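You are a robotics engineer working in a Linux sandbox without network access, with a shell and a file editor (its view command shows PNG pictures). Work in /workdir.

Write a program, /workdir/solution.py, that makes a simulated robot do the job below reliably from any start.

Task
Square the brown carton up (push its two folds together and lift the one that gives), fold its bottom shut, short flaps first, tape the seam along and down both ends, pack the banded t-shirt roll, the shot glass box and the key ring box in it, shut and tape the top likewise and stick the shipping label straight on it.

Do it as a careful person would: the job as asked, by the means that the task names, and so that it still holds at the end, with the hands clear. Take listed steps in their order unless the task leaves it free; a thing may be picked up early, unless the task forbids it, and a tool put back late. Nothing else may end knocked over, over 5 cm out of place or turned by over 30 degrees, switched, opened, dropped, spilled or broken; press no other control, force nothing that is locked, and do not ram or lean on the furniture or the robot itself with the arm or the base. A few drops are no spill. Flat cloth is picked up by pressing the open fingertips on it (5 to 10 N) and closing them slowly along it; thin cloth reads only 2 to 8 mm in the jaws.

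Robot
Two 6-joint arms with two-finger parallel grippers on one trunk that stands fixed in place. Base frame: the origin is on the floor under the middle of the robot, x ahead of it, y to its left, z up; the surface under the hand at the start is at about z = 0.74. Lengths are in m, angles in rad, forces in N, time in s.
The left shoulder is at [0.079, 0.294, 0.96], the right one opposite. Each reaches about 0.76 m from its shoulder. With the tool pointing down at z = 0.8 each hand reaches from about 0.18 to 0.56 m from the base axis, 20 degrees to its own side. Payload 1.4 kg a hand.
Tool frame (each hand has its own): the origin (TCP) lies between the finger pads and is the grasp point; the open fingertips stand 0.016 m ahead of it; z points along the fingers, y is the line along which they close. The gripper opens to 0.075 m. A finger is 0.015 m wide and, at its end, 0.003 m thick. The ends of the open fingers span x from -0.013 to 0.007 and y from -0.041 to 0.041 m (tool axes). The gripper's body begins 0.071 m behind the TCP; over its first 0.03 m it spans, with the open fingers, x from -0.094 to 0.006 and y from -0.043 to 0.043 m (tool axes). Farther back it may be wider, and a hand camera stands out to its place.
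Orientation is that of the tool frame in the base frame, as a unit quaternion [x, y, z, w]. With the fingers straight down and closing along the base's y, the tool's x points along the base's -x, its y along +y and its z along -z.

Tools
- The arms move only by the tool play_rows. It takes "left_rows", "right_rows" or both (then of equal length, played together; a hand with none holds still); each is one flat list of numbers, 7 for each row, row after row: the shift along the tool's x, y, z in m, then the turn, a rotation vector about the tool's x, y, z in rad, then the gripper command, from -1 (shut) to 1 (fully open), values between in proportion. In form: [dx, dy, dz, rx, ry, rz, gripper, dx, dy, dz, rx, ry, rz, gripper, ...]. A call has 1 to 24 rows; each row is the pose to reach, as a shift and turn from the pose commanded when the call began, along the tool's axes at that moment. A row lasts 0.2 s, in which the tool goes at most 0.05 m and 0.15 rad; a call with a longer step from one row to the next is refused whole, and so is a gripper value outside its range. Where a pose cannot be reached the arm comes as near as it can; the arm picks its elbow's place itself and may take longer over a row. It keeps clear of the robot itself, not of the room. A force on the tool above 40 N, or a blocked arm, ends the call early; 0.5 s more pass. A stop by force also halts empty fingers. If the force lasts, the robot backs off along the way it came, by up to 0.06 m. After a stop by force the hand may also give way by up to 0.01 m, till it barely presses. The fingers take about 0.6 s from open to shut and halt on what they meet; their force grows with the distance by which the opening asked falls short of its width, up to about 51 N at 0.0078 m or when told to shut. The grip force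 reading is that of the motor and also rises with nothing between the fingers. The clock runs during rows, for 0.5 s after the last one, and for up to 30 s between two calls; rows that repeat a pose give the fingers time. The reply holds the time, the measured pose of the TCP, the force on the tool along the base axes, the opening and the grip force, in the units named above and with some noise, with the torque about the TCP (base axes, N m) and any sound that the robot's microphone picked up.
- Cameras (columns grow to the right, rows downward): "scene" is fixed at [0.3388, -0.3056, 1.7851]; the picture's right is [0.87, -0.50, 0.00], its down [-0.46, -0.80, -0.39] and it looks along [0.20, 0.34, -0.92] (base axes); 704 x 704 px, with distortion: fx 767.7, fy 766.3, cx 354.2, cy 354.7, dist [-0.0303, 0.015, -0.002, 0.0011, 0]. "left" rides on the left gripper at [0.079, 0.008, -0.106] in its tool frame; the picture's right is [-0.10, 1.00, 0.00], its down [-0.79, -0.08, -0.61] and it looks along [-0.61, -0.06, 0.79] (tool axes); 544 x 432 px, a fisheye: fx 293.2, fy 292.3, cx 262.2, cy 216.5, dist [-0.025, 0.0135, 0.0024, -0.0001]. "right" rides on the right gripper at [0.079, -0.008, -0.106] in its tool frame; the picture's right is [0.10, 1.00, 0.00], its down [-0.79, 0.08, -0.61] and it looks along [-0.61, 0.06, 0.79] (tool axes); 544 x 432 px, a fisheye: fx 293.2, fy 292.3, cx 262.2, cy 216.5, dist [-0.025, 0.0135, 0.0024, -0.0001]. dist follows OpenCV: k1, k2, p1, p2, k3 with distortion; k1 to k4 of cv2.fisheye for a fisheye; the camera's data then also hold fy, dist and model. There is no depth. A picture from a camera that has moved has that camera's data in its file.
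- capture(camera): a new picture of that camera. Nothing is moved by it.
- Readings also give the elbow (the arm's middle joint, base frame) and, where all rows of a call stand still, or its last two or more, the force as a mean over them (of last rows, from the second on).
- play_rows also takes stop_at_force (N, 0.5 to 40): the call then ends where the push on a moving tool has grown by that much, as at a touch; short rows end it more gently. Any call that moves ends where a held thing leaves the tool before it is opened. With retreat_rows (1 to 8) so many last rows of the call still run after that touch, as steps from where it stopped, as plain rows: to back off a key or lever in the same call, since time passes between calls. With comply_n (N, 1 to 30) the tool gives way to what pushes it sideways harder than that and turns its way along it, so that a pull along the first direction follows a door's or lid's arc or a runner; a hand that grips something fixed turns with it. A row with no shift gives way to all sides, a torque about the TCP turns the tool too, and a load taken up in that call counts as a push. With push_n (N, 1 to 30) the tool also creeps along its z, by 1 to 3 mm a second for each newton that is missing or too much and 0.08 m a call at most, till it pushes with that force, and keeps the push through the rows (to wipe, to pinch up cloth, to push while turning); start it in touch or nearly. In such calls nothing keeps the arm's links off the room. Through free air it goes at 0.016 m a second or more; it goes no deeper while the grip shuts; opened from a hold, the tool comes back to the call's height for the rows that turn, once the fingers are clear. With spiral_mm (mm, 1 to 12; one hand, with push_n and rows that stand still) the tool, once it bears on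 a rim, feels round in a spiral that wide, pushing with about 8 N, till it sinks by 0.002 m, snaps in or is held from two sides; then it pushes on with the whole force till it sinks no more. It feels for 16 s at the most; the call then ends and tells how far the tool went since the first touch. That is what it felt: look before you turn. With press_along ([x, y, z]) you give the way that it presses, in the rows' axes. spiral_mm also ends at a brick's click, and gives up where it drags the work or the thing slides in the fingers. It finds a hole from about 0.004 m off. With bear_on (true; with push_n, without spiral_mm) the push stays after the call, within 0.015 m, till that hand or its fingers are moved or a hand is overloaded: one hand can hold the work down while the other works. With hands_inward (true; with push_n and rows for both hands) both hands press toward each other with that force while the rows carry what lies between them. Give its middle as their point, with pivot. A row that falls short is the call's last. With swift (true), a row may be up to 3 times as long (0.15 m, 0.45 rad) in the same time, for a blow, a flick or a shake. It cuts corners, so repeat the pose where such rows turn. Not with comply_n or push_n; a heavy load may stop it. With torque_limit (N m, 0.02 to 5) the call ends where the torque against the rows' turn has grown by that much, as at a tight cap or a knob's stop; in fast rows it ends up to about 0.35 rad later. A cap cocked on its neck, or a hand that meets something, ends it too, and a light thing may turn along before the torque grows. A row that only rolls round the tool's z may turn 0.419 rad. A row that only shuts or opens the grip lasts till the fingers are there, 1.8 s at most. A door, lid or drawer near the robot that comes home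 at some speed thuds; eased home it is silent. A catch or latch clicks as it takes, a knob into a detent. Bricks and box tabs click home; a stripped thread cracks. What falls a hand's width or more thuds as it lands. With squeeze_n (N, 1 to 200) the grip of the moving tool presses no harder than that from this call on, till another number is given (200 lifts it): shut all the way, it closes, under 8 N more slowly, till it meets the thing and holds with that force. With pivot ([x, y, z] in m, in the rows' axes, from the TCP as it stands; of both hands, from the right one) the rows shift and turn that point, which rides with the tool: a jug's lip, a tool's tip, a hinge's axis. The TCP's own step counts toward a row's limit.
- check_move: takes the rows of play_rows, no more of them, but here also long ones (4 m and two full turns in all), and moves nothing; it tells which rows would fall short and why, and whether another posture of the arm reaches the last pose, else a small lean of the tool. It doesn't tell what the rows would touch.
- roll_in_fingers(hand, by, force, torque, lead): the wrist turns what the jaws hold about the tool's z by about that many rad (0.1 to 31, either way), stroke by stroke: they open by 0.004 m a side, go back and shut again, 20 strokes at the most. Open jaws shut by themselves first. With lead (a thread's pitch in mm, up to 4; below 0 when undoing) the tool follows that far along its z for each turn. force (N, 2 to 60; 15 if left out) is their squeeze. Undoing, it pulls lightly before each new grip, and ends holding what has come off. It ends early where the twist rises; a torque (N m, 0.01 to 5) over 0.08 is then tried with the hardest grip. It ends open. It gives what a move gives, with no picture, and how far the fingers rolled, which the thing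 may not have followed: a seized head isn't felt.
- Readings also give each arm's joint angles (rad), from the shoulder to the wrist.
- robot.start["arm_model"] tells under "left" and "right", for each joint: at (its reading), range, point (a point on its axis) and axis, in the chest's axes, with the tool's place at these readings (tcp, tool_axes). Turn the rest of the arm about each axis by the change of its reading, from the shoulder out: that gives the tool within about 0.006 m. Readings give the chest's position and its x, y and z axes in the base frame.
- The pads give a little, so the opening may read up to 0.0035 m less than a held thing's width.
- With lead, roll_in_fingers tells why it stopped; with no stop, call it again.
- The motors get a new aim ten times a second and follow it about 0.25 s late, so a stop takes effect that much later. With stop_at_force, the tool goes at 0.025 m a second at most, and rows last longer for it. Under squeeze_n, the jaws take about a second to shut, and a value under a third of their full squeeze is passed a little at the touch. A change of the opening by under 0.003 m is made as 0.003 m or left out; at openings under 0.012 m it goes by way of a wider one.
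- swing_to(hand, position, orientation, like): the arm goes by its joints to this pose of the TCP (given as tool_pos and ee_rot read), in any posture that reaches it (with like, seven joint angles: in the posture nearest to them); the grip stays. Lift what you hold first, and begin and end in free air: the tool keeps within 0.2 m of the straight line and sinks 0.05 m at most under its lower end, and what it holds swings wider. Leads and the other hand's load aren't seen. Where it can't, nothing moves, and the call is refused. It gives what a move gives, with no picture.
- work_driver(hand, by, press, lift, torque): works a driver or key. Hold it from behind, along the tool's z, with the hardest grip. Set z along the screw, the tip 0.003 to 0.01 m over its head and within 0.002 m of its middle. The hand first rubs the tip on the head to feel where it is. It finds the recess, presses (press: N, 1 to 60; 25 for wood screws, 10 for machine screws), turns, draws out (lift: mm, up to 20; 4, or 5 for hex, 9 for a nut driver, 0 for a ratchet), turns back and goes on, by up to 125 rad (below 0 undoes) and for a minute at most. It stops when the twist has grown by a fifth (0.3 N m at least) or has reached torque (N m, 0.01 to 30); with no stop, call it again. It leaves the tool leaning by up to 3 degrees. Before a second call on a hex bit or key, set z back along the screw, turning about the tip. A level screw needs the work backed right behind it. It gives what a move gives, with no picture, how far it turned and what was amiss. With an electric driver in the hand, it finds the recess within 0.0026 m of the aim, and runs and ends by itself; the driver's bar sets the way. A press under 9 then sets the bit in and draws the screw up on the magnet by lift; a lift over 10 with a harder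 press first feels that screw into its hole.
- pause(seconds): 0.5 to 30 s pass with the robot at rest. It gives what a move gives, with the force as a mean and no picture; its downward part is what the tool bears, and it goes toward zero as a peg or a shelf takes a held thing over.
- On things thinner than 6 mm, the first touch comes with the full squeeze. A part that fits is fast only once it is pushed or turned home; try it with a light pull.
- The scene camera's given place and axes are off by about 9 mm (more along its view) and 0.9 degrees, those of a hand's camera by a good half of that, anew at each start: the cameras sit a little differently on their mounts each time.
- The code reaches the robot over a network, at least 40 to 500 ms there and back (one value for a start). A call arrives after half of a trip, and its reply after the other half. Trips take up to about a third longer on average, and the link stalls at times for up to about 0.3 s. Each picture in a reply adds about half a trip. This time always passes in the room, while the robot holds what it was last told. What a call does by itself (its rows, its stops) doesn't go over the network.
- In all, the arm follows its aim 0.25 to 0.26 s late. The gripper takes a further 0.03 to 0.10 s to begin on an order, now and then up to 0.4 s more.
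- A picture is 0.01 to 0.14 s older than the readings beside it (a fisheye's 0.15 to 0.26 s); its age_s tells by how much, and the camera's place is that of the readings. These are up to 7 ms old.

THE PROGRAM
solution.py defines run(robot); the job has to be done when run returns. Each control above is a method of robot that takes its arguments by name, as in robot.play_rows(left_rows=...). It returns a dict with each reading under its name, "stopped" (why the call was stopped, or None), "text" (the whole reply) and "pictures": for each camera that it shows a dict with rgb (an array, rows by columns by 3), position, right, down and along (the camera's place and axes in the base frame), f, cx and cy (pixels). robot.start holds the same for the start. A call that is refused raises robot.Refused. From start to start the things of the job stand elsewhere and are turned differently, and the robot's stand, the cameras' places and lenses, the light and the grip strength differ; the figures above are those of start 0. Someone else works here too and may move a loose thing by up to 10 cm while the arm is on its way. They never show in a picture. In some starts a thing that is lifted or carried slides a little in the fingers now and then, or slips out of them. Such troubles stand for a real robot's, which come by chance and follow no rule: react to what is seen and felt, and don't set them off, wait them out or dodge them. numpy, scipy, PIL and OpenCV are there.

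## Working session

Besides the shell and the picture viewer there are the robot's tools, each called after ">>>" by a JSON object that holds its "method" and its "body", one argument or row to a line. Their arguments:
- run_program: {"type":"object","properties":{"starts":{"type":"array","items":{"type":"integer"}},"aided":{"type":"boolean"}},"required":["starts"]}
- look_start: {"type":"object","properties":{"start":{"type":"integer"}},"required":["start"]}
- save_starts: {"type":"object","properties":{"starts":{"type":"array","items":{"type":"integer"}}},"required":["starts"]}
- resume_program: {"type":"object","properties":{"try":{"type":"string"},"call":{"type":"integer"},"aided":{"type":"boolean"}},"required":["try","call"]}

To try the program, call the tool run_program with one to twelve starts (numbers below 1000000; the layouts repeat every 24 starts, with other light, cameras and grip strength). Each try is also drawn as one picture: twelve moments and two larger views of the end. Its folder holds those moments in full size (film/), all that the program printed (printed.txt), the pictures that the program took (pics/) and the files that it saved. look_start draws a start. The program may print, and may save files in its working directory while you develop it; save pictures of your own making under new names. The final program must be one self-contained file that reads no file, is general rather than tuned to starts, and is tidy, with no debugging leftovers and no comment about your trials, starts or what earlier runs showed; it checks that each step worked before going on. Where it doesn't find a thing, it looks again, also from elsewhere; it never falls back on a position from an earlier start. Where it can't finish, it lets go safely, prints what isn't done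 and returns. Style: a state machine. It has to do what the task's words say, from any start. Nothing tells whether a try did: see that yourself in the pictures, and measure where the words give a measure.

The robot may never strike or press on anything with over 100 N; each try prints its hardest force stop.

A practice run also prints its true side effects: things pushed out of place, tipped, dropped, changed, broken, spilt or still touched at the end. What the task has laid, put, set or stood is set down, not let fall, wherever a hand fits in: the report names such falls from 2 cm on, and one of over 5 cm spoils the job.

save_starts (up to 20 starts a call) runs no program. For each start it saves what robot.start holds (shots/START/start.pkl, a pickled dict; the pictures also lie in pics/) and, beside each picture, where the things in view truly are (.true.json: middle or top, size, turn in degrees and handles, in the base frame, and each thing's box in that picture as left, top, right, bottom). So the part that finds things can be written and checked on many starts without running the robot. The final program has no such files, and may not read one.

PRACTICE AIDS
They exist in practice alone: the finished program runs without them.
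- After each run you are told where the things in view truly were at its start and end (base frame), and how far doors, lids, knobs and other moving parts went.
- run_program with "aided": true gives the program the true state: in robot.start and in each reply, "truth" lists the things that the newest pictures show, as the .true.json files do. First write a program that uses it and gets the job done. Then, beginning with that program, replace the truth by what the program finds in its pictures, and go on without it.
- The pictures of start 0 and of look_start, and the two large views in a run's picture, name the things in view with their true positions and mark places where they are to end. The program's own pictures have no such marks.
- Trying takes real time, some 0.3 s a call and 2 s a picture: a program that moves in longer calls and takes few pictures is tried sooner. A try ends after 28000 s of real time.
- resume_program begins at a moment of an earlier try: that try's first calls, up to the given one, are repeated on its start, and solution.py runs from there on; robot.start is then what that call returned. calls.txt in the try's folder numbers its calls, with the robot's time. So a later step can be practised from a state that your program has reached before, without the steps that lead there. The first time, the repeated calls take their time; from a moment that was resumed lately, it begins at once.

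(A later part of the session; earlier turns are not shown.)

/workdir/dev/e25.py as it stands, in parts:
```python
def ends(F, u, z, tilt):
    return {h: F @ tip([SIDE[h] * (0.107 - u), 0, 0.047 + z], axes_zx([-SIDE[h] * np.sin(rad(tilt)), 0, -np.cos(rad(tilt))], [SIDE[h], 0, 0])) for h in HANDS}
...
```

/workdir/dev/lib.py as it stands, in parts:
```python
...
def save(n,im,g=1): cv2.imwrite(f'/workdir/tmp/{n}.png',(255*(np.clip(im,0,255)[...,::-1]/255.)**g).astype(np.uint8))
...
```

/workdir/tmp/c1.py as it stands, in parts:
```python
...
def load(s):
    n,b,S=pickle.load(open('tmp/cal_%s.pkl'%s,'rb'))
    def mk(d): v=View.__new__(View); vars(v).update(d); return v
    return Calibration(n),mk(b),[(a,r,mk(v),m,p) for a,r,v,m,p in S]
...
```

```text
truly, at the start (base frame, m): banded t-shirt roll middle [0.351, 0.254, 0.76], turned -142.0 degrees; brown carton inside top [0.47, 0.09, 0.818], turned -86.0 degrees; shot glass box middle [0.503, -0.232, 0.762], turned -102.0 degrees; key ring box middle [0.281, -0.107, 0.753], turned -89.0 degrees; shipping label middle [0.648, -0.232, 0.815], turned -63.0 degrees; silicone wrap middle [0.422, -0.448, 0.772], turned -90.0 degrees; brown carton left bottom flap middle [0.427, 0.117, 0.748], turned to 0.0 degrees (shut 90.0, open 0.0); brown carton front bottom flap middle [0.426, 0.087, 0.742], turned to 0.0 degrees (shut 90.0, open 0.0); silicone wrap middle [0.422, -0.365, 0.772], turned -90.0 degrees; silicone wrap middle [0.505, -0.448, 0.772], turned -90.0 degrees; oven rack middle [0.482, -0.59, 0.799], turned -90.0 degrees; white shot glass middle [0.417, -0.726, 0.78], turned -90.0 degrees; silicone wrap middle [0.505, -0.365, 0.772], turned -90.0 degrees; brown carton left wall middle [0.512, 0.123,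 0.748], turned to 2.0 degrees (shut 90.0, open 0.0); brown carton back bottom flap middle [0.436, -0.063, 0.751], turned to 0.0 degrees (shut 90.0, open 0.0); brown carton right bottom flap middle [0.442, -0.092, 0.744], turned to -0.0 degrees (shut 90.0, open 0.0)
truly, at the end (base frame, m): brown carton middle [0.381, 0.077, 0.792], turned 28.0 degrees; shipping label middle [0.412, 0.03, 0.845], turned -63.0 degrees; folded printed t-shirt middle [0.338, 0.516, 0.792], turned -90.0 degrees; silicone wrap middle [0.422, -0.365, 0.772], turned -90.0 degrees; folded printed t-shirt middle [0.344, 0.51, 0.771], turned -89.0 degrees; silicone wrap middle [0.422, -0.448, 0.772], turned -90.0 degrees; folded printed t-shirt middle [0.347, 0.514, 0.75], turned -91.0 degrees; silicone wrap middle [0.505, -0.365, 0.772], turned -90.0 degrees; silicone wrap middle [0.505, -0.448, 0.772], turned -90.0 degrees; oven rack middle [0.482, -0.59, 0.799], turned -90.0 degrees; brown carton front top flap middle [0.399, 0.043, 0.843], turned to 90.2 degrees (shut 90.0, open 0.0); brown carton left top flap middle [0.356, -0.023, 0.839], turned to 89.9 degrees (shut 90.0, open 0.0); brown carton left wall middle [0.323, -0.04, 0.792], turned to 89.6 degrees (shut 90.0, open 0.0); brown carton back top flap middle [0.435, -0.025, 0.843], turned to 90.1 degrees (shut 90.0, open 0.0); brown carton back wall middle [0.453, -0.059, 0.792], turned to 90.4 degrees (shut 90.0, open 0.0); brown carton right top flap middle [0.478, 0.041, 0.839], turned to 89.9 degrees (shut 90.0, open 0.0)
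truly, parts that move: brown carton left bottom flap turns from 90 (shut) to 0 (open) degrees: 0 at the start, -1.2 to 98.8 on the way, 89.7 at the end; brown carton front bottom flap turns from 90 (shut) to 0 (open) degrees: 0 at the start, -8.1 to 90.3 on the way, 90 at the end; brown carton left wall turns from 90 (shut) to 0 (open) degrees: 2 at the start, 2 to 135 on the way, 89.6 at the end; brown carton back bottom flap turns from 90 (shut) to 0 (open) degrees: 0 at the start, -8.5 to 90.3 on the way, 90 at the end; brown carton right bottom flap turns from 90 (shut) to 0 (open) degrees: -0 at the start, -0 to 94.3 on the way, 89.7 at the end; brown carton back wall turns from 90 (shut) to 0 (open) degrees: 178 at the start, 45 to 178 on the way, 90.4 at the end; brown carton back top flap turns from 90 (shut) to 0 (open) degrees: 0 at the start, -2 to 90.3 on the way, 90.1 at the end; brown carton front top flap turns from 90 (shut) to 0 (open) degrees: 0 at the start, -1.4 to 90.3 on the way, 90.2 at the end
park: stopped in row 3 (left hand): the held thing left the tool; the commanded pose is now the measured one
park: stopped in row 3 (left hand): the held thing left the tool; the commanded pose is now the measured one

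start 377: the program ran to its end; ended at 1267 s after 569 calls; force stops 0; side effects: none; picture: runs/137_start377/film.png
truly, at the start (base frame, m): banded t-shirt roll middle [0.424, 0.263, 0.76], turned 152.0 degrees; brown carton inside top [0.435, 0.057, 0.818], turned -132.0 degrees; shot glass box middle [0.54, -0.283, 0.762], turned -83.0 degrees; key ring box middle [0.415, -0.288, 0.753], turned 166.0 degrees; shipping label middle [0.656, -0.201, 0.815], turned -120.0 degrees; silicone wrap middle [0.472, -0.498, 0.772], turned -90.0 degrees; brown carton left bottom flap middle [0.425, 0.106, 0.748], turned to 0.0 degrees (shut 90.0, open 0.0); brown carton front bottom flap middle [0.402, 0.086, 0.742], turned to 0.0 degrees (shut 90.0, open 0.0); silicone wrap middle [0.472, -0.415, 0.772], turned -90.0 degrees; brown carton back bottom flap middle [0.303, -0.025, 0.751], turned to 0.0 degrees (shut 90.0, open 0.0); silicone wrap middle [0.555, -0.498, 0.772], turned -90.0 degrees; brown carton right bottom flap middle [0.285, -0.051, 0.744], turned to -0.0 degrees (shut 90.0, open 0.0); brown carton left wall middle [0.489, 0.05, 0.748], turned to 2.0 degrees (shut 90.0, open 0.0); oven rack middle [0.532, -0.64, 0.799], turned -90.0 degrees; white shot glass middle [0.467, -0.776, 0.78], turned -90.0 degrees; brown carton back wall middle [0.369, -0.085, 0.751], turned to 178.0 degrees (shut 90.0, open 0.0)
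truly, at the end (base frame, m): brown carton middle [0.392, 0.079, 0.792], turned 27.0 degrees; shipping label middle [0.418, 0.03, 0.845], turned -62.0 degrees; folded printed t-shirt middle [0.388, 0.466, 0.792], turned -90.0 degrees; folded printed t-shirt middle [0.394, 0.46, 0.771], turned -89.0 degrees; folded printed t-shirt middle [0.397, 0.464, 0.75], turned -91.0 degrees; silicone wrap middle [0.472, -0.415, 0.772], turned -90.0 degrees; silicone wrap middle [0.472, -0.498, 0.772], turned -90.0 degrees; silicone wrap middle [0.555, -0.415, 0.772], turned -90.0 degrees; silicone wrap middle [0.555, -0.498, 0.772], turned -90.0 degrees; brown carton front top flap middle [0.41, 0.045, 0.843], turned to 90.2 degrees (shut 90.0, open 0.0); brown carton left top flap middle [0.367, -0.021, 0.839], turned to 89.9 degrees (shut 90.0, open 0.0); brown carton left wall middle [0.333, -0.039, 0.792], turned to 89.7 degrees (shut 90.0, open 0.0); brown carton right top flap middle [0.489, 0.042, 0.839], turned to 89.9 degrees (shut 90.0, open 0.0); brown carton back top flap middle [0.446, -0.024, 0.843], turned to 90.1 degrees (shut 90.0, open 0.0); brown carton back wall middle [0.463, -0.058, 0.792], turned to 90.3 degrees (shut 90.0, open 0.0); oven rack middle [0.532, -0.64, 0.799], turned -90.0 degrees
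truly, parts that move: brown carton left bottom flap turns from 90 (shut) to 0 (open) degrees: 0 at the start, -1.1 to 95.9 on the way, 89.7 at the end; brown carton front bottom flap turns from 90 (shut) to 0 (open) degrees: 0 at the start, -7.6 to 90.3 on the way, 90 at the end; brown carton back bottom flap turns from 90 (shut) to 0 (open) degrees: 0 at the start, -12.6 to 90.3 on the way, 90 at the end; brown carton right bottom flap turns from 90 (shut) to 0 (open) degrees: -0 at the start, -1.2 to 93.3 on the way, 89.7 at the end; brown carton left wall turns from 90 (shut) to 0 (open) degrees: 2 at the start, 2 to 135 on the way, 89.7 at the end; brown carton back wall turns from 90 (shut) to 0 (open) degrees: 178 at the start, 45 to 178 on the way, 90.3 at the end; brown carton right wall turns from 90 (shut) to 0 (open) degrees: 2 at the start, 2 to 135 on the way, 89.7 at the end; brown carton back top flap turns from 90 (shut) to 0 (open) degrees: 0 at the start, -2.2 to 90.3 on the way, 90.1 at the end
tape: the tape does not take hold

start 378: the program ran to its end; ended at 1203 s after 569 calls; force stops 0; side effects: none; picture: runs/137_start378/film.png
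truly, at the start (base frame, m): banded t-shirt roll middle [0.338, 0.311, 0.76], turned 33.0 degrees; brown carton inside top [0.448, 0.053, 0.818], turned 162.0 degrees; shot glass box middle [0.274, -0.146, 0.762], turned -15.0 degrees; key ring box middle [0.525, -0.222, 0.753], turned 140.0 degrees; shipping label middle [0.653, -0.15, 0.815], turned -78.0 degrees; brown carton left top flap middle [0.435, -0.079, 0.748], turned to 0.0 degrees (shut 90.0, open 0.0); brown carton front top flap middle [0.405, -0.073, 0.742], turned to 0.0 degrees (shut 90.0, open 0.0); silicone wrap middle [0.422, -0.315, 0.772], turned -90.0 degrees; brown carton back bottom flap middle [0.32, 0.143, 0.751], turned to 0.0 degrees (shut 90.0, open 0.0); brown carton back top flap middle [0.263, -0.026, 0.751], turned to 0.0 degrees (shut 90.0, open 0.0); brown carton back wall middle [0.291, 0.058, 0.751], turned to 178.0 degrees (shut 90.0, open 0.0); silicone wrap middle [0.505, -0.315, 0.772], turned -90.0 degrees; brown carton left wall middle [0.462, 0.001, 0.748], turned to 2.0 degrees (shut 90.0, open 0.0); silicone wrap middle [0.422, -0.398, 0.772], turned -90.0 degrees; brown carton front bottom flap middle [0.462, 0.095, 0.742], turned to 0.0 degrees (shut 90.0, open 0.0); brown carton left bottom flap middle [0.489, 0.082, 0.748], turned to 0.0 degrees (shut 90.0, open 0.0)
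truly, at the end (base frame, m): brown carton middle [0.385, 0.076, 0.792], turned 28.0 degrees; shipping label middle [0.413, 0.028, 0.845], turned -63.0 degrees; silicone wrap middle [0.422, -0.398, 0.772], turned -90.0 degrees; silicone wrap middle [0.422, -0.315, 0.772], turned -90.0 degrees; folded printed t-shirt middle [0.338, 0.566, 0.792], turned -90.0 degrees; folded printed t-shirt middle [0.344, 0.56, 0.771], turned -89.0 degrees; silicone wrap middle [0.505, -0.398, 0.772], turned -90.0 degrees; folded printed t-shirt middle [0.347, 0.564, 0.75], turned -91.0 degrees; silicone wrap middle [0.505, -0.315, 0.772], turned -90.0 degrees; oven rack middle [0.482, -0.54, 0.799], turned -90.0 degrees; white shot glass middle [0.417, -0.676, 0.78], turned -90.0 degrees; brown carton front top flap middle [0.403, 0.042, 0.843], turned to 90.2 degrees (shut 90.0, open 0.0); brown carton left top flap middle [0.36, -0.024, 0.839], turned to 89.9 degrees (shut 90.0, open 0.0); brown carton left wall middle [0.326, -0.042, 0.792], turned to 89.8 degrees (shut 90.0, open 0.0); brown carton back top flap middle [0.439, -0.026, 0.843], turned to 90.1 degrees (shut 90.0, open 0.0); brown carton back wall middle [0.457, -0.06, 0.792], turned to 90.2 degrees (shut 90.0, open 0.0)
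truly, parts that move: brown carton left top flap turns from 90 (shut) to 0 (open) degrees: 0 at the start, 0 to 90.3 on the way, 89.9 at the end; brown carton front top flap turns from 90 (shut) to 0 (open) degrees: 0 at the start, -1.8 to 90.3 on the way, 90.2 at the end; brown carton back bottom flap turns from 90 (shut) to 0 (open) degrees: 0 at the start, -10.2 to 90.3 on the way, 90 at the end; brown carton back top flap turns from 90 (shut) to 0 (open) degrees: 0 at the start, -2 to 90.3 on the way, 90.1 at the end; brown carton back wall turns from 90 (shut) to 0 (open) degrees: 178 at the start, 45 to 178 on the way, 90.2 at the end; brown carton left wall turns from 90 (shut) to 0 (open) degrees: 2 at the start, 2 to 135 on the way, 89.8 at the end; brown carton front bottom flap turns from 90 (shut) to 0 (open) degrees: 0 at the start, -7.8 to 90.3 on the way, 90 at the end; brown carton left bottom flap turns from 90 (shut) to 0 (open) degrees: 0 at the start, -0.4 to 96 on the way, 89.7 at the end
fetch_gun: stopped in row 3 (left hand): the held thing left the tool; the commanded pose is now the measured one
```

```bash
cd /workdir && cp solution.py tmp/release_137.py && cp -r src tmp/src_137; for s in 367 368 369 370 371 372 373 374 375 376 377 378; do echo "== $s"; cat runs/137_start$s/printed.txt; done; ls runs/137_start367 runs/137_start367/film; ls runs/137_start367/pics | wc -l
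```

```text
== 367
== 368
== 369
== 370
== 371
== 372
== 373
== 374
== 375
== 376
park: stopped in row 3 (left hand): the held thing left the tool; the commanded pose is now the measured one
park: stopped in row 3 (left hand): the held thing left the tool; the commanded pose is now the measured one
== 377
tape: the tape does not take hold
== 378
fetch_gun: stopped in row 3 (left hand): the held thing left the tool; the commanded pose is now the measured one
runs/137_start367:
calls.txt
film
film.png
pics
printed.txt
solution.py

runs/137_start367/film:
00_0s.png
01_148s.png
02_304s.png
03_474s.png
04_594s.png
05_767s.png
06_839s.png
07_964s.png
08_990s.png
09_1158s.png
10_1186s.png
11_1236s.png
206
```

View /workdir/runs/137_start376/film.png

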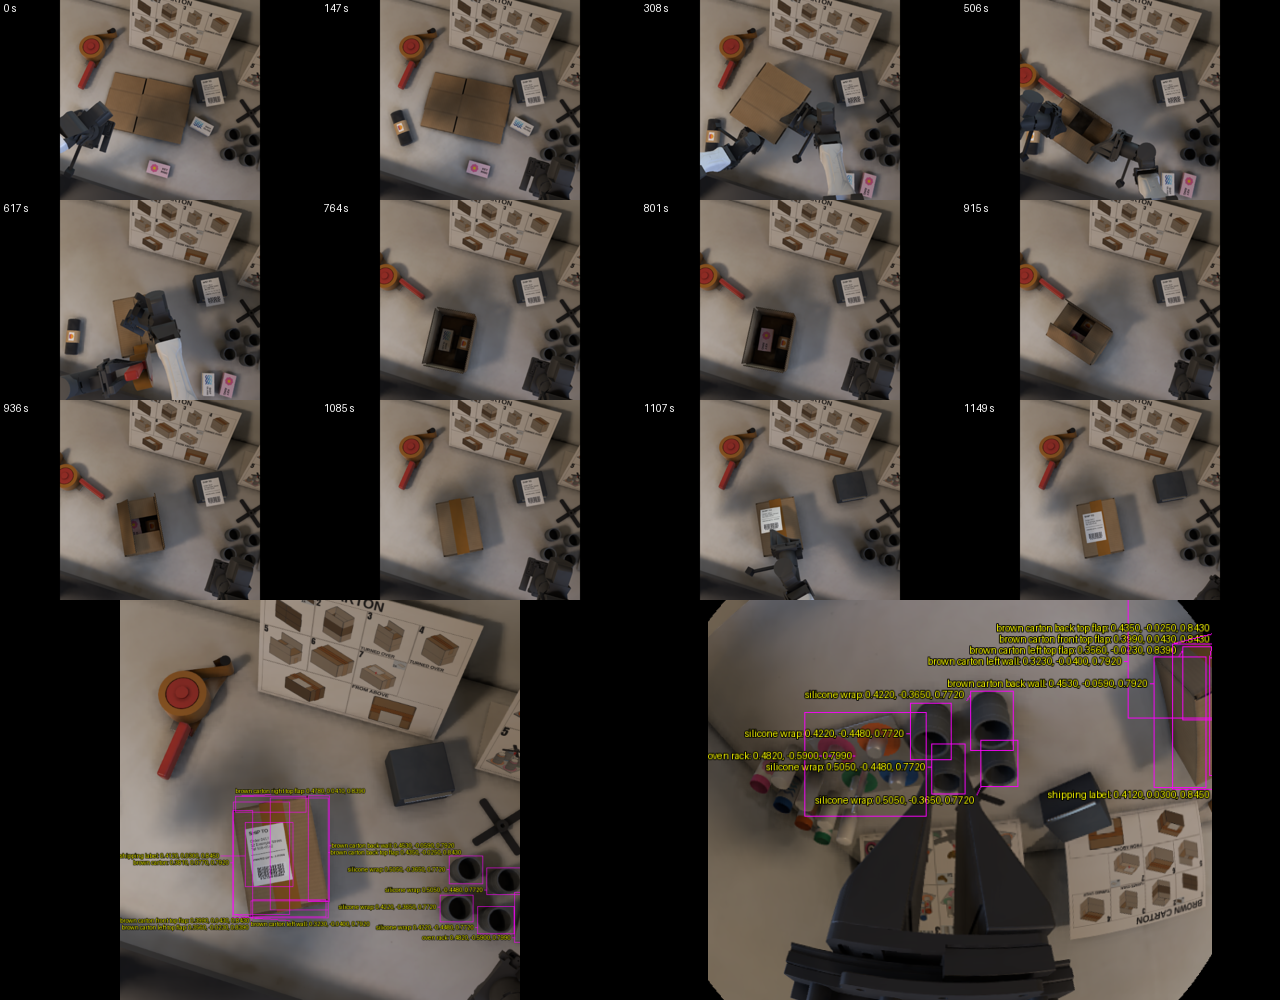

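```bash
cd /workdir && ls runs/137_start367/pics | grep png | tr '\n' ' '; echo; head -5 runs/137_start367/calls.txt | cut -c1-200; python3 - <<'E'
from PIL import Image, ImageDraw
import glob
S=range(367,379)
W=Image.new('RGB',(4*352,3*352))
for i,s in enumerate(S):
    f=sorted(glob.glob(f'runs/137_start{s}/film/11_*'))[0]
    im=Image.open(f).convert('RGB').resize((352,352))
    ImageDraw.Draw(im).text((4,4),str(s),fill=(255,255,0))
    W.paste(im,((i%4)*352,(i//4)*352))
W.save('tmp/ends.png')
E
```

```text
000_left.png 000_right.png 000_scene.png 004_scene.png 010_left.png 014_left.png 018_left.png 022_left.png 026_left.png 029_left.png 033_left.png 037_left.png 044_right.png 048_right.png 052_right.png 056_right.png 060_right.png 063_right.png 067_right.png 071_right.png 073_scene.png 074_scene.png 078_left.png 080_left.png 084_right.png 085_scene.png 088_left.png 101_scene.png 104_right.png 115_scene.png 118_right.png 129_scene.png 141_scene.png 166_scene.png 180_scene.png 181_scene.png 184_scene.png 187_left.png 189_left.png 191_left.png 193_left.png 197_left.png 208_scene.png 209_scene.png 210_scene.png 222_scene.png 233_scene.png 241_scene.png 242_scene.png 260_scene.png 261_scene.png 262_scene.png 263_scene.png 273_scene.png 283_scene.png 292_scene.png 295_left.png 300_left.png 303_left.png 310_left.png 315_left.png 336_scene.png 337_scene.png 350_scene.png 351_scene.png 353_scene.png 357_left.png 367_scene.png 368_scene.png 370_scene.png 373_right.png 383_scene.png 384_scene.png 387_right.png 390_right.png 400_scene.png 401_scene.png 402_scene.png 414_scene.png 424_scene.png 432_scene.png 433_scene.png 450_scene.png 451_scene.png 452_scene.png 453_scene.png 463_scene.png 473_scene.png 482_scene.png 485_left.png 490_left.png 493_left.png 499_left.png 504_left.png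 525_scene.png 527_scene.png 529_left.png 539_scene.png 540_scene.png 542_scene.png 553_scene.png 574_scene.png 575_scene.png 
1 3.4 s play_rows
2 6.7 s play_rows
3 7.0 s capture
4 14.3 s play_rows
5 19.3 s play_rows
```

View /workdir/tmp/ends.png

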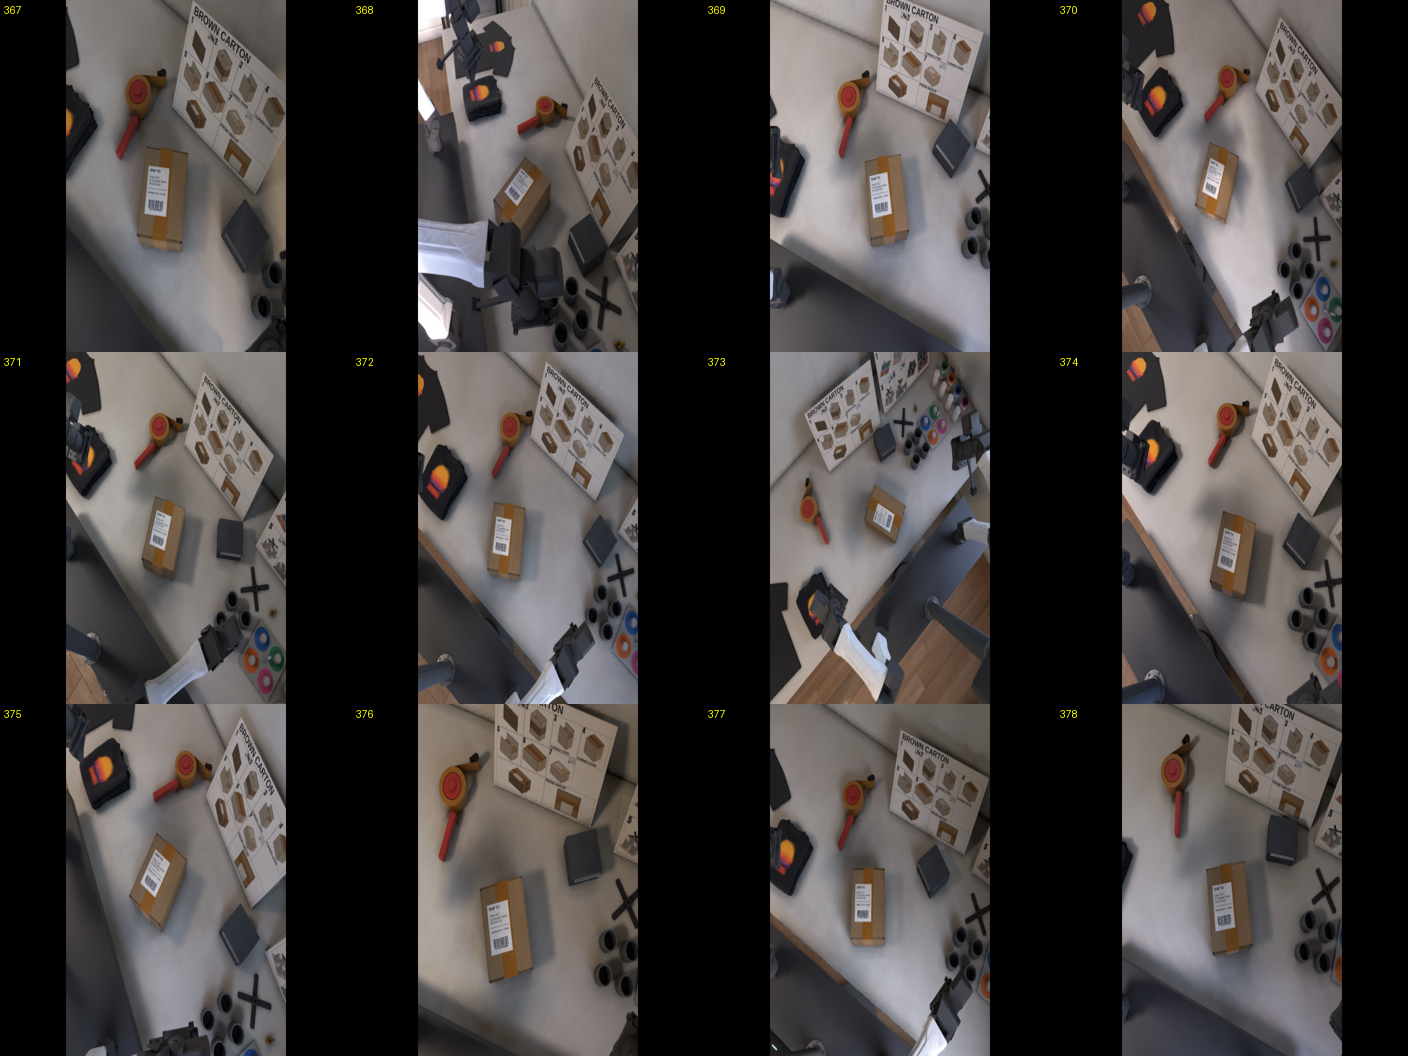

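```bash
cd /workdir && cat src/8_job.py | grep -v "^\s*note(\|^\s*check(" | sed -n 1,420p
```

```text
# ---------------------------------------------------------------------------------------------------- poses for steps

# Joint angles at which a hand's camera sees the table from many sides.
CALIBRATION_POSTURES = np.array([(-0.1, -0.8, 2.3, 0.7, 1.4, -1.3), (1.2, 0.6, 1.6, 1.0, 2.2, -1.2), (1.1, 0.6, 1.8, 0.7, 2.7, -0.7),
                                 (0.7, 0.4, 1.3, 1.0, 2.0, 1.0), (0.6, 0.6, 1.5, 0.8, 1.2, 1.4), (0.1, 0.0, 2.7, -0.6, 0.7, 1.1),
                                 (0.0, 0.5, 1.8, 1.2, 0.8, 1.5), (-0.5, 0.8, 1.4, 1.3, 0.8, 0.5)])
LATCH_SPOT, TAPE_SPOT, PACK_SPOT = (0.37, 0.06, 73), (0.425, 0.008, 26.5), (0.35, 0.025, 2)
FLATS = [lying(*spot, FLAT_SHEAR) for spot in grid(np.arange(0.42, 0.471, 0.01), np.arange(-0.04, 0.121, 0.02), range(60, 86, 5))]
CARTON_AREA = [box(level(x, y, TABLE, yaw), [-0.11, -0.08, 0], [0.11, 0.08, 0.25]) for x, y, yaw in (LATCH_SPOT, TAPE_SPOT, PACK_SPOT)]
SPADE_JAWS, HOLD_JAWS = 0.05, 0.07

# The way (x, y, z, yaw) of the axis that the carton swings about: up till it hangs, then down as it rolls off its far edge.
SWING_WAY = ((0.43, 0.01, 0.87, 20), (0.42, 0.02, 0.90, 12), (0.39, 0.022, 0.915, 4), (0.385, 0.025, 0.885, 0), (0.355, 0.025, 0.865, 0),
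             (0.33, 0.025, 0.828, 0))


def top_grip(height, lean=0, flip=0, tilt=0, along=0.0):
    """The grip on a good from above, across its width, in the good's frame."""
    return pose([along, 0, height], rot(UP, flip) @ rot(X, tilt) @ rot(Y, lean) @ DOWN)


def packing_grips(good):
    return np.array([top_grip(good.grip_height, 7, flip) @ pose([0.008, 0, 0]) for flip in (0, 180)])


def carry_grip(lean, flip=0):
    """The grip on the gun's handle for moving it about the table, in the gun's frame."""
    return pose([0.03, 0, -0.004], axes_zx([sin(lean), 0, -cos(lean)], -heading(flip)))


def crease_frame(carton):
    """The frame on the table under the crease that the right wall turns about: x to the far end, y to the left fold."""
    crease = apply(carton.frame, [-HALF_LONG + HALF_WIDE * sin(carton.shear), 0, 0])
    return level(crease[0], crease[1], TABLE, yaw_of(carton.frame) - 90)


def pin_pose(C, x, z, lean=22):
    """The shut left fingers at the near edge of the lowest flap."""
    return C @ tip([x, 0.11, z], axes_zx([sin(lean), 0, -cos(lean)], Y))


def spade_pose(C, angle, radius=None, along=-0.07):
    """The right hand's lower finger under the right wall, when that has risen by the angle."""
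    radius = radius or max(0.136 - 0.0004 * angle, 0.128)
    place = [along, -radius * cos(angle) - 0.002 * sin(angle), 0.001 + radius * sin(angle)]
    axes = rot(UP, max(-15 - yaw_of(C), 0) * cos(angle / 2) ** 2) @ axes_zx([0, 1.4, -1], -X)
    return C @ tip(place, axes, FINGERTIP - np.sign(axes[2, 1]) * SPADE_JAWS / 2 * Y)


def pinch_pose(flap, along, lean, flip, depth=0.062, askew=0):
    """The pinch on a flap's free edge."""
    return flap @ pose([along, 0, depth], rot(X, askew) @ axes_zy([sin(lean), 0, -cos(lean)], flip * Y))


def on_flap(carton, k, angle, along, radius=0.058, off=0.004):
    """The place just outside a flap that is folded in by the angle."""
    return apply(carton.flap(k, angle), [along, -off, radius])


def flap_push(carton, k, angle, force):
    """A push that folds a flap, kept steep so that it does not shove the carton away."""
    return force * (0.6 * cos(angle) * carton.hinge(k)[:3, 1] - UP)


def hold_pose(S, place, across, pitch):
    """The open right fingers astride the seam, in the frame S of the carton's top."""
    axes = axes_zx([cos(across) * cos(pitch), sin(across) * cos(pitch), -sin(pitch)], -heading(across))
    return S @ tip(place, axes, FINGERTIP + 0.007 * X)


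def label_spot(carton):
    """The frame in which the label is to lie: along the carton's top, a little beside the seam."""
    return raised(carton.frame, HALF_HIGH) @ pose([0, 0.022, 0])


def wiper_pose(S, s, y, z=0.0):
    return S @ tip([s, y, z], axes_zx([-0.1, -0.7, -1], Y))


def nip_pose(L, place, pitch, askew, flip, jaws=0.0):
    """The tip of the lower finger at a place in a label's frame, with the jaws one above the other."""
    return L @ tip(place, rot(Y, pitch) @ axes_zy(heading(askew), flip * UP), FINGERTIP - flip * jaws / 2 * Y)


# ------------------------------------------------------------------------------------------------------------ taping

class Stroke:
    """One stroke of the tape gun, whose roller finds the carton's top, walls and edges by feel.

    The roller's places are given in the frame S of the carton's top: s along the seam, z above the top, y beside the seam."""

    WAY_IN = ((-0.03, 0.045, 85, 0.11), (-0.075, 0.035, 94, 0.052), (-0.125, 0.027, 94, 0.025, 5), (-0.141, 0, 94, 0.012, 5))
    ROUND_EDGE = ((0, -0.007), (0, -0.002), (0, 0.001), (0, 0.004), (0, 0.007), (0.001, 0.009), (0.002, 0.011), (0.004, 0.012),
                  (0.006, 0.014), (0.009, 0.015), (0.012, 0.016), (0.013, 0.017), (0.013, 0.017))

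    def __init__(self, arm, eyes, S):
        self.arm, self.eyes, self.S, self.along = arm, eyes, S, S[:3, 0]
        self.grip, self.seen_grip = raised(arm.held.grip, 0.004), None
        self.sounds, self.top, self.near_wall = arm.rig.sounds, 0.0, None

    def pose(self, s, z, slope, y=0.0, lean=0):
        """The hand's pose with the gun's handle raised by the slope and leaning to +y."""
        x_axis, y_axis = -X * cos(slope) - UP * sin(slope), -X * sin(slope) + UP * cos(slope)
        axes = rot(X, -lean) @ np.column_stack([x_axis, y_axis, np.cross(x_axis, y_axis)])
        return self.S @ tip([s, y, self.top + z], axes, ROLLER) @ self.grip

    def move(self, places, push=None, **pace):
        self.arm.move([self.pose(*place) for place in places], push, **pace)

    def roller(self):
        s, _, z = apply(inv(self.S) @ self.arm.at @ inv(self.grip), ROLLER)
        return s, z - self.top

    def check_grip(self):
        """Allows for what the gun has slid in the fingers. Part of what the first look shows is the camera's own error."""
        seen = gun_grip(self.eyes.hand(self.arm), self.arm.at)
        if self.seen_grip is None:
            slid = np.linalg.norm(apply(self.grip @ inv(seen), ROLLER) - ROLLER)
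            self.grip = blend(self.grip, seen, 1 - 0.007 / max(slid, 0.0155))
        else:
            self.grip = self.grip @ inv(self.seen_grip) @ seen
        self.seen_grip = seen

    def expect(self, rips, on_top=False):
        """Makes sure that tape has been heard to come off the roll, and has not snapped."""
        if on_top and abs(self.roller()[1] - ROLLER_RADIUS) > 0.014:
            raise Trouble("the roller does not run on the carton")
        if "snap" in self.sounds or self.sounds.count("rip") < rips:
            raise Trouble("the tape does not take hold")

    def up_near_end(self):
        self.check_grip()
        self.move([self.WAY_IN[1], (-0.075, 0.006, 94, 0.052)], [ORIGIN, -4 * UP], step=0.006, hold=2)
        self.top = self.roller()[1] - ROLLER_RADIUS
        # The hanging gun strains the wrist. So the way down ends with a small rise and the push with a lean, which let friction bear a part.
        beside_wall = [(-0.141, z, 94, -0.004, 5) for z in (-0.044, -0.044, -0.04, -0.036)]
        self.move([*self.WAY_IN[1:], *beside_wall], ORIGIN, step=0.02)
        self.check_grip()
        self.sounds.clear()
        push = 4 * self.along
        self.move([(-0.11, -0.036, 94, -0.004, 5)] * 5, [push] * 3 + [push + lean * self.S[:3, 1] for lean in (0.6, 1.2)], step=0.006, hold=1)
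        self.expect(0)
        wall = self.near_wall = self.roller()[0]
        for higher in (0, 0.006):
            edge = [(wall + s, z + higher, 94, 0, 5) for s, z in self.ROUND_EDGE]
            self.move([*edge, (wall + 0.021, ROLLER_RADIUS, 95, 0, 4)], [push + 0.5 * UP, *[2.5 * self.along] * (len(edge) - 1), -5.5 * UP], step=0.006)
            if self.roller()[1] > 0.005:
                break
        else:
            raise Trouble("the roller does not get over the edge")
        self.move([(wall + 0.055, ROLLER_RADIUS, 98)], step=0.008)
        self.expect(3, on_top=True)

    def along_seam(self):
        self.check_grip()
        self.move([(0.0, ROLLER_RADIUS, 90), (0.06, ROLLER_RADIUS + 0.005, 50)], step=0.01, turn=3.5)
        self.expect(6, on_top=True)

    def down_far_end(self):
        self.check_grip()
        self.move([(self.near_wall + 0.195, ROLLER_RADIUS + 0.007, 42)], step=0.01, turn=3.5)
        z = self.roller()[1]
        for s in self.near_wall + np.arange(0.2, 0.28, 0.005):
            self.move([(s, z, 42)])
            if self.roller()[1] < z - 0.005:
                break
        self.move([(self.roller()[0], z - 0.025, 42)], -5 * self.along, step=0.005)
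        wall, laid = self.roller()[0], self.sounds.count("rip")
        self.move([(wall, z - 0.012, 42)], step=0.005)
        self.move([(wall, z - 0.03, 42), (wall, z - 0.054, 42)], -5 * self.along - 1.5 * UP, step=0.006)
        self.expect(laid + 1)
        z = self.roller()[1]
        self.move([(wall + 0.01, z, 45), (wall + 0.045, z + 0.01, 55), (wall + 0.035, 0.05, 60)], ORIGIN, step=0.012)

    def withdraw(self):
        """After a setback: takes the gun off the wall or top that it is at, and up above the carton."""
        s, z = self.roller()
        if self.arm.opening < HANDLE_WIDTH / 2:
            return
        if s < -0.09:
            self.move([(-0.141, min(z, 0), 94, 0.012, 5), *self.WAY_IN[::-1]], ORIGIN, step=0.02)
        else:
            off = moved(self.arm.at, max(0.15 - s, 0) * (z < 0 < s - 0.09) * self.along)
            self.arm.move([off, raised(off, 0.05 - z)], ORIGIN, step=0.015)


# --------------------------------------------------------------------------------------------------------------- job

class Job(Bench):
    """The state machine. Each state looks at how things stand, does one step, checks it and names the next state."""

    TRIES = 5
    STEPS = ("square the carton up", "fold and tape the bottom", "pack the goods", "fold and tape the top",
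             "put the tape gun back", "stick the label on")
    AFTER_SETBACK = {"prise": "place_flat", "square_up": "place_flat", "stand_up": "place_flat", "fold_short": "open_long", "latch": "open_long",
                     "open_long": "close", "shut_long": "close", "tape": "fetch_gun", "check_tape": "close"}

    def __init__(self, robot):
        super().__init__(robot)
        self.state, self.steps_done, self.setbacks = "calibrate", 0, Counter()
        self.gun_home = self.gun_stand = self.opening_area = None
        self.to_park, self.to_pack = list(GOODS), list(GOODS)

    @property
    def task(self):
        return self.state, self.steps_done, len(self.to_park), len(self.to_pack)

    def run(self):
        while self.state:
            try:
                self.step()
            except Trouble as trouble:
                print(f"{self.state}: {trouble}")
                self.setbacks[self.task] += 1
                if not self.let_go() or self.setbacks[self.task] >= self.TRIES:
                    print("Not done: " + "; ".join(self.STEPS[self.steps_done:]))
                    return
                self.state = self.AFTER_SETBACK.get(self.state, self.state)

    def step(self):
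        self.state = getattr(self, self.state)()

    def calibrate(self):
        """Works out how far the arms and cameras are off, from how the hands' cameras see the things on the table."""
        for arm in self.arms:
            self.swing_out(arm)
        scene, hand_views = self.eyes.scene(), []
        places = {name: T for name in LOOKS if (T := find_thing(scene, name)) is not None}
        if flat := find_flat(scene):
            places[CARTON] = level(*flat.frame[:3, 3], yaw_of(flat.frame))
        for arm in self.arms:
            for T in Links(arm.side).forward(CALIBRATION_POSTURES)[0]:
                self.travel(arm, T, 0.0, 0.015)
                arm.move(T, hold=1)
                view = self.eyes.hand(arm)
                hand_views.append((arm.side, arm.read, view))
            self.swing_out(arm)
        marks, after = landmarks(scene, places), self.eyes.scene()
        unmoved = [(middle, look) for middle, look in marks if look.likeness(after, look.points + middle * [1, 1, 0]) > 0.85]
        if len(unmoved) < max(len(marks) - 2, 5):
            raise Trouble("the things have moved meanwhile")
        self.eyes.calibration = calibrated(scene, unmoved, hand_views)
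        for arm in self.arms:
            arm.adopt(self.eyes.calibration.links[arm.side])
        return "survey"

    def survey(self):
        """Finds all things, maps the clutter, and picks the places for opening the carton and for the tape gun."""
        for arm in self.arms:
            self.swing_out(arm)
        table, view = WHOLE_TABLE, self.eyes.scene()
        carton, places = find_flat(view) or self.search(CARTON, find_flat, table[np.abs(table[:, 1] - 0.05) < 0.2]), {}
        for name in LOOKS:
            places[name] = find_thing(view, name)
            if places[name] is None:
                side = 1 if name == GUN or (name in GOODS and GOODS[name].hand == "left") else -1
                places[name] = self.search(name, lambda other: find_thing(other, name), table[side * table[:, 1] > 0])
        self.carton, self.places, self.gun_home = carton, places, places[GUN]
        corners = ((self.left, 0.55, 0.44), (self.left, 0.3, 0.36), (self.right, 0.3, -0.36))
        self.clutter = clutter_map([view, *(self.peer(arm, np.array([x, y, TABLE])) for arm, x, y in corners)], self.room().boxes)
        grips = [[TAPE_GRIP], [carry_grip(lean) for lean in (15, 25, 35)]]
        spots = grid(np.arange(0.34, 0.59, 0.015), np.arange(0.15, 0.37, 0.015), np.arange(50, 101, 10))
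        self.gun_stand = self.free_spot(GUN, spots, level(0.47, 0.26, GUN_HEIGHT, 70), self.left, grips, Room(CARTON_AREA, self.clutter))
        flat = max(FLATS, key=lambda flat: self.opening_room(flat, self.room(CARTON, *GOODS)))
        self.opening_area = [flat.boxes()[0], box(crease_frame(flat), [-0.09, -0.27, 0], [0.05, 0, 0.02])]
        return "park"

    def packing_ease(self, name, room):
        """The room that a hand has for taking a good, where it now lies, the way that packing needs."""
        poses = [[T, raised(T, 0.07)] for T in self.find(name) @ packing_grips(GOODS[name])]
        return ease(getattr(self, GOODS[name].hand), poses, room, hand_balls(jaws_for(name))).max()

    def put_aside(self, name, room):
        """Moves a good to a free spot from where it can be packed. If it is hemmed in, it is first drawn out."""
        good, around = GOODS[name], self.room(name)
        arm = getattr(self, good.hand)

        def grip_for(place, tilts=(0,)):
            def poses(*option):
                grip = top_grip(good.grip_height, *option)
                return [backed(place @ grip, 0.065), place @ grip, dragged(place, grip) @ grip]

            def cost(lean, flip, tilt, along):
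                """After each miss an awkward grip counts for less, and room for more."""
                clear = around.distances(box_points(thing_boxes(name, dragged(place, top_grip(0, lean, flip, tilt)))[0], 4)).min()
                return (0.004 * abs(lean) + 0.01 * abs(tilt) + 4 * abs(along)) / (1 + self.setbacks[self.task]) + 40 * max(0.005 - clear, 0)

            options = itertools.product(range(-50, 51, 10), (0, 180), tilts, (0, -0.022, 0.022))
            return top_grip(good.grip_height, *choose(arm, poses, options, around, hand_balls(jaws_for(name)), cost))

        for _ in range(3):
            grip = grip_for(self.places[name], (0, -18, 18, -26, 26))
            if abs(grip[2, 1]) < 0.1:
                break
            self.drag(name, arm, grip)
        self.pick_up(name, arm, grip_for)
        spots = grid(np.arange(0.24, 0.62, 0.02), arm.side * np.arange(0.18, 0.6, 0.02), np.arange(-180, 180, 15))
        liked = level(0.27, arm.side * 0.32, TABLE, 0 if arm.held.grip[0, 0] < 0 else 180)
        self.set_down(arm, self.free_spot(name, spots, liked, arm, [[arm.held.grip], packing_grips(good)], room))

    def park(self):
        """Moves the next good out of the area that the carton and the gun need."""
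        if not self.to_park:
            return "place_flat"
        name = self.to_park[0]
        room = Room(self.room(name).boxes + CARTON_AREA + self.opening_area + thing_boxes(GUN, self.gun_stand), self.clutter)
        if self.packing_ease(name, room) < 0.15 or room.distances(box_points(thing_boxes(name, self.places[name])[0], 4)).min() < 0.025:
            self.put_aside(name, room)
        self.to_park.pop(0)
        return "park"

    def opening_room(self, flat, room):
        """How much room the hands and the walls have if the flat carton is opened where it is (1 for a comfortable amount)."""
        C = crease_frame(flat)
        pins = [pin_pose(C, -0.139, 0.025, 33), pin_pose(C, -0.12, -0.012)]
        spades = [spade_pose(C, 0, 0.172), spade_pose(C, 5, 0.18), spade_pose(C, 5, 0.175, -0.03), spade_pose(C, 140, along=-0.03)]
        hand = room.clearances(self.right, self.right.solve(spades)[0], hand_balls(SPADE_JAWS))[:, 1 + len(STAND):].min()
        walls = np.vstack([box_points(flat.boxes()[0], 8), apply(C, grid(np.linspace(-0.125, 0.125, 8), [0.26], [0.05]))])
        return min(self.left.reach(pins).min() / 0.2, self.right.reach(spades).min() / 0.2, hand / 0.02 + 0.5, room.distances(walls).min() / 0.025)

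    def slide_flat(self, goal):
        """One stroke of two pressing fingertips that takes the flat carton toward a goal, by 50 degrees at most."""
        yaw = yaw_of(self.carton.frame)
        turn = wrapped(yaw_of(goal) - yaw)
        stroke = turn / np.ceil(max(abs(turn), 1) / 50)
        start, end = level(*self.carton.frame[:2, 3], TABLE, yaw), level(*goal[:2, 3], TABLE, yaw + stroke)
        room, outline = self.room(CARTON), grid(np.linspace(-0.18, 0.18, 9), np.linspace(-0.125, 0.125, 7), [0.005])

        def way_by(dx, dy, late):
            middle = level(*(start[:2, 3] + end[:2, 3]) / 2 + [dx, dy], TABLE, yaw + late * stroke)
            last = end if stroke == turn else moved(end, [dx, dy, 0])
            return [blend(A, B, t) for A, B in ((start, middle), (middle, last)) for t in (0.34, 0.67, 1)]

        def cost(option):
            points = np.array([apply(T, outline) for T in way_by(*option)])
            clear = np.minimum(room.distances(points).min((1, 2)), points[..., 0].min(1) - 0.165)
            return np.hypot(*option[:2]) + 0.02 * abs(option[2] - 0.5) + 5 * np.maximum(0.012 - clear, 0).sum()

        way = way_by(*min(itertools.product((0, -0.02, 0.02, 0.04), np.arange(-0.06, 0.061, 0.02), (0.5, 0.1, 0.9)), key=cost))

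        def finger_way(arm):
            def poses(lean, swing):
                outward = arm.side * heading(90 - yaw - stroke / 2 + swing)
                spot = outward / np.abs(outward[:2] / [0.15, 0.1]).max()
                return [tip(apply(T, spot), axes_zx([sin(lean), -0.25 * arm.side, -cos(lean)], -X)) for T in (start, *way)]

            options = grid(range(-10, 41, 5), range(-30, 31, 10))
            return poses(*choose(arm, poses, options, room, hand_balls(0), lambda lean, swing: 0.004 * (abs(lean) + abs(swing))))

        fingers = {arm: finger_way(arm) for arm in self.arms}
        for arm, poses in fingers.items():
            self.travel(arm, raised(poses[0], 0.045), 0.0)
        self.rig.go({arm: [raised(poses[0], 0.006)] * 2 for arm, poses in fingers.items()}, step=0.008, hold=1,
                    push=dict.fromkeys(self.arms, [ORIGIN, -5 * UP]))
        fingers = {arm: np.array([moved(T, (arm.at - poses[0])[:3, 3]) for T in poses]) for arm, poses in fingers.items()}
        self.rig.go({arm: poses[1:] for arm, poses in fingers.items()}, step=0.012, hold=1,
                    push={arm: 2 * unit(np.diff(poses[:, :3, 3], axis=0) + 1e-6) - 5 * UP for arm, poses in fingers.items()})
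        for _ in range(2):
            lags = {arm: (poses[-1] - arm.at)[:3, 3] * [1, 1, 0] for arm, poses in fingers.items()}
            self.rig.go({arm: moved(arm.goal, np.clip(lag, -0.012, 0.012)) for arm, lag in lags.items()}, step=0.006)
        self.rig.go({arm: [arm.at, raised(arm.at, 0.045)] for arm in self.arms}, step=0.02, push=dict.fromkeys(self.arms, ORIGIN))
        self.carton = lying(*way[-1][:2, 3], yaw_of(way[-1]), FLAT_SHEAR)

    def place_flat(self):
        """Slides the flat carton to where it can be opened, with its bottom end toward the robot."""
        for _ in range(8):
            carton = self.find_carton()
            if carton.standing:
                return "fetch_gun"
            if carton.shear < 78:
                return "square_up" if carton.shear > 15 else "stand_up"
            now, *rooms = np.minimum([self.opening_room(flat, self.room(CARTON)) for flat in (carton, *FLATS)], 1.3)
            if now > min(max(rooms) - 0.35, 0.8) and 53 < yaw_of(carton.frame) < 92:
                return "prise"
            self.slide_flat(FLATS[np.argmax([room - np.dot(apart(flat.frame, carton.frame), (1, 0.003)) for flat, room in zip(FLATS, rooms)])].frame)
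        raise Trouble("the flat carton does not follow the fingers")

    def prise(self):
        """Pins the lowest flap by the ledge that juts out, then pushes the right fold toward the left one and lifts it."""
        left, right, C = self.left, self.right, crease_frame(self.carton)
        feel = {left: pin_pose(C, -0.139, 0), right: spade_pose(C, 0, 0.172)}
        for arm, jaws in zip(self.arms, (0.0, SPADE_JAWS)):
            self.travel(arm, raised(feel[arm], 0.025), jaws, 0.015)
        self.rig.go({arm: raised(T, -0.007) for arm, T in feel.items()}, step=0.003, hold=1)
        floor = {arm: arm.at[2, 3] - T[2, 3] for arm, T in feel.items()}
        hover = {left: raised(feel[left], floor[left] + 0.004), right: raised(feel[right], floor[right] + 0.002)}
        self.rig.go(hover, step=0.005)
        for arm, T in hover.items():
            arm.settle(T, 2)
        left.move(moved(left.goal, 0.018 * C[:3, 0]), step=0.003)
        ledge = moved(left.goal, 0.003 * C[:3, 0] - 0.005 * UP)
        left.move([ledge, ledge], [ORIGIN, 3 * C[:3, 0] - 12 * UP], step=0.003, hold=1)
        if left.at[2, 3] - feel[left][2, 3] - floor[left] > 0.0048:
            raise Trouble("the fingers have missed the ledge")

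        def spade(angle):
            return raised(spade_pose(C, angle), (floor[right] + 0.001) * cos(angle))

        right.move(spade(0), step=0.004)
        right.move([spade(a) for a in range(2, 25, 2)])
        if right.goal[2, 3] - right.at[2, 3] < 0.007:
            raise Trouble("the fold rises without the walls opening")
        right.move([spade(a) for a in range(26, 47, 2)], hold=2)
        right.move([spade(a) for a in range(40, 4, -5)] + [spade_pose(C, 5, 0.18)], step=0.02)
        self.unpin()
        self.carton = lying(*apply(C, [0.005, HALF_LONG - HALF_WIDE * sin(77), 0])[:2], yaw_of(C) + 90, 77.0)
        return "square_up"

    def unpin(self):
        self.left.move([self.left.at, raised(backed(self.left.at, 0.03), 0.005)], ORIGIN, step=0.01)

    def square_up(self):
        """Pins the lowest flap further in and takes the walls well past square, from where they spring back to it."""
        left, right, C = self.left, self.right, crease_frame(self.carton)
        risen = np.clip(82 - self.carton.shear, 3, 50)

        def spade(angle, radius=None):
            return spade_pose(C, angle, radius, -0.03)

        self.travel(left, pin_pose(C, -0.139, 0.025, 33), 0.0, 0.015)
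```

```bash
cd /workdir && cat > dev/proof <<'E'
#!/usr/bin/env python3
"""dev/proof run starts...: per try the scene crops after bottom taping, after packing and at the end."""
import sys, glob, json, os, numpy as np
from PIL import Image, ImageDraw, ImageOps
run, S = sys.argv[1], sys.argv[2:]
def crop(f, p, half=0.16, size=232):
    c = json.load(open(f[:-4] + '.json'))
    d = np.array(p) - c['position']; z = d @ c['along']
    fx = c.get('f', c.get('fx'))
    u, v = c['cx'] + fx * (d @ c['right']) / z, c['cy'] + fx * (d @ c['down']) / z
    r = fx * half / z
    im = Image.open(f).convert('RGB').crop((int(u - r), int(v - r), int(u + r), int(v + r))).resize((size, size), Image.LANCZOS)
    return im.point(lambda x: int(255 * (x / 255) ** 0.7))
W = Image.new('RGB', (6 * 232, (len(S) + 1) // 2 * 232))
for i, s in enumerate(S):
    fs = sorted(glob.glob(f'runs/{run}_start{s}/pics/*.png'))
    kinds = [os.path.basename(f).split('_')[1][0] for f in fs]
    k = ''.join(kinds)
    n = [int(os.path.basename(f)[:3]) for f in fs]
    # the two tape strokes are runs of >=4 left pictures with uneven gaps, late in the try
    import re
    strokes = [m for m in re.finditer('l{4,}', k) if n[m.start()] > 200 and n[m.end() - 1] - n[m.start()] > 14]
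    packs = [j for j in range(len(k)) if k[j] == 'r' and j > strokes[0].end()]
    lastpack = max(j for j in packs if j < strokes[-1].start())
    first = [m for m in strokes if m.end() < lastpack][-1]
    pick = [next(j for j in range(first.end(), len(k)) if k[j] == 's'), next(j for j in range(lastpack, len(k)) if k[j] == 's'), max(j for j in range(len(k)) if k[j] == 's')]
    for c, (j, p) in enumerate(zip(pick, [(0.41, 0.02, 0.82), (0.35, 0.025, 0.8), (0.41, 0.02, 0.82)])):
        im = crop(fs[j], p)
        ImageDraw.Draw(im).text((3, 3), f'{s} #{n[j]}', fill=(255, 255, 0))
        W.paste(im, (((i % 2) * 3 + c) * 232, (i // 2) * 232))
W.save('tmp/a.png')
E
chmod +x dev/proof; cat runs/137_start367/pics/004_scene.json | head -c 600; dev/proof 137 367 368 369 370 371 372 373 374 375 376 377 378
```

```text
{"position": [0.2204, -0.2029, 1.6526], "right": [0.5833, -0.8123, 0.0], "down": [-0.7639, -0.5485, -0.3401], "along": [0.2762, 0.1984, -0.9404], "f": 762.4, "cx": 354.2, "cy": 354.7, "fy": 761.0, "dist": [-0.0303, 0.015, -0.002, 0.0011, 0], "model": "radial", "age_s": 0.047}
```

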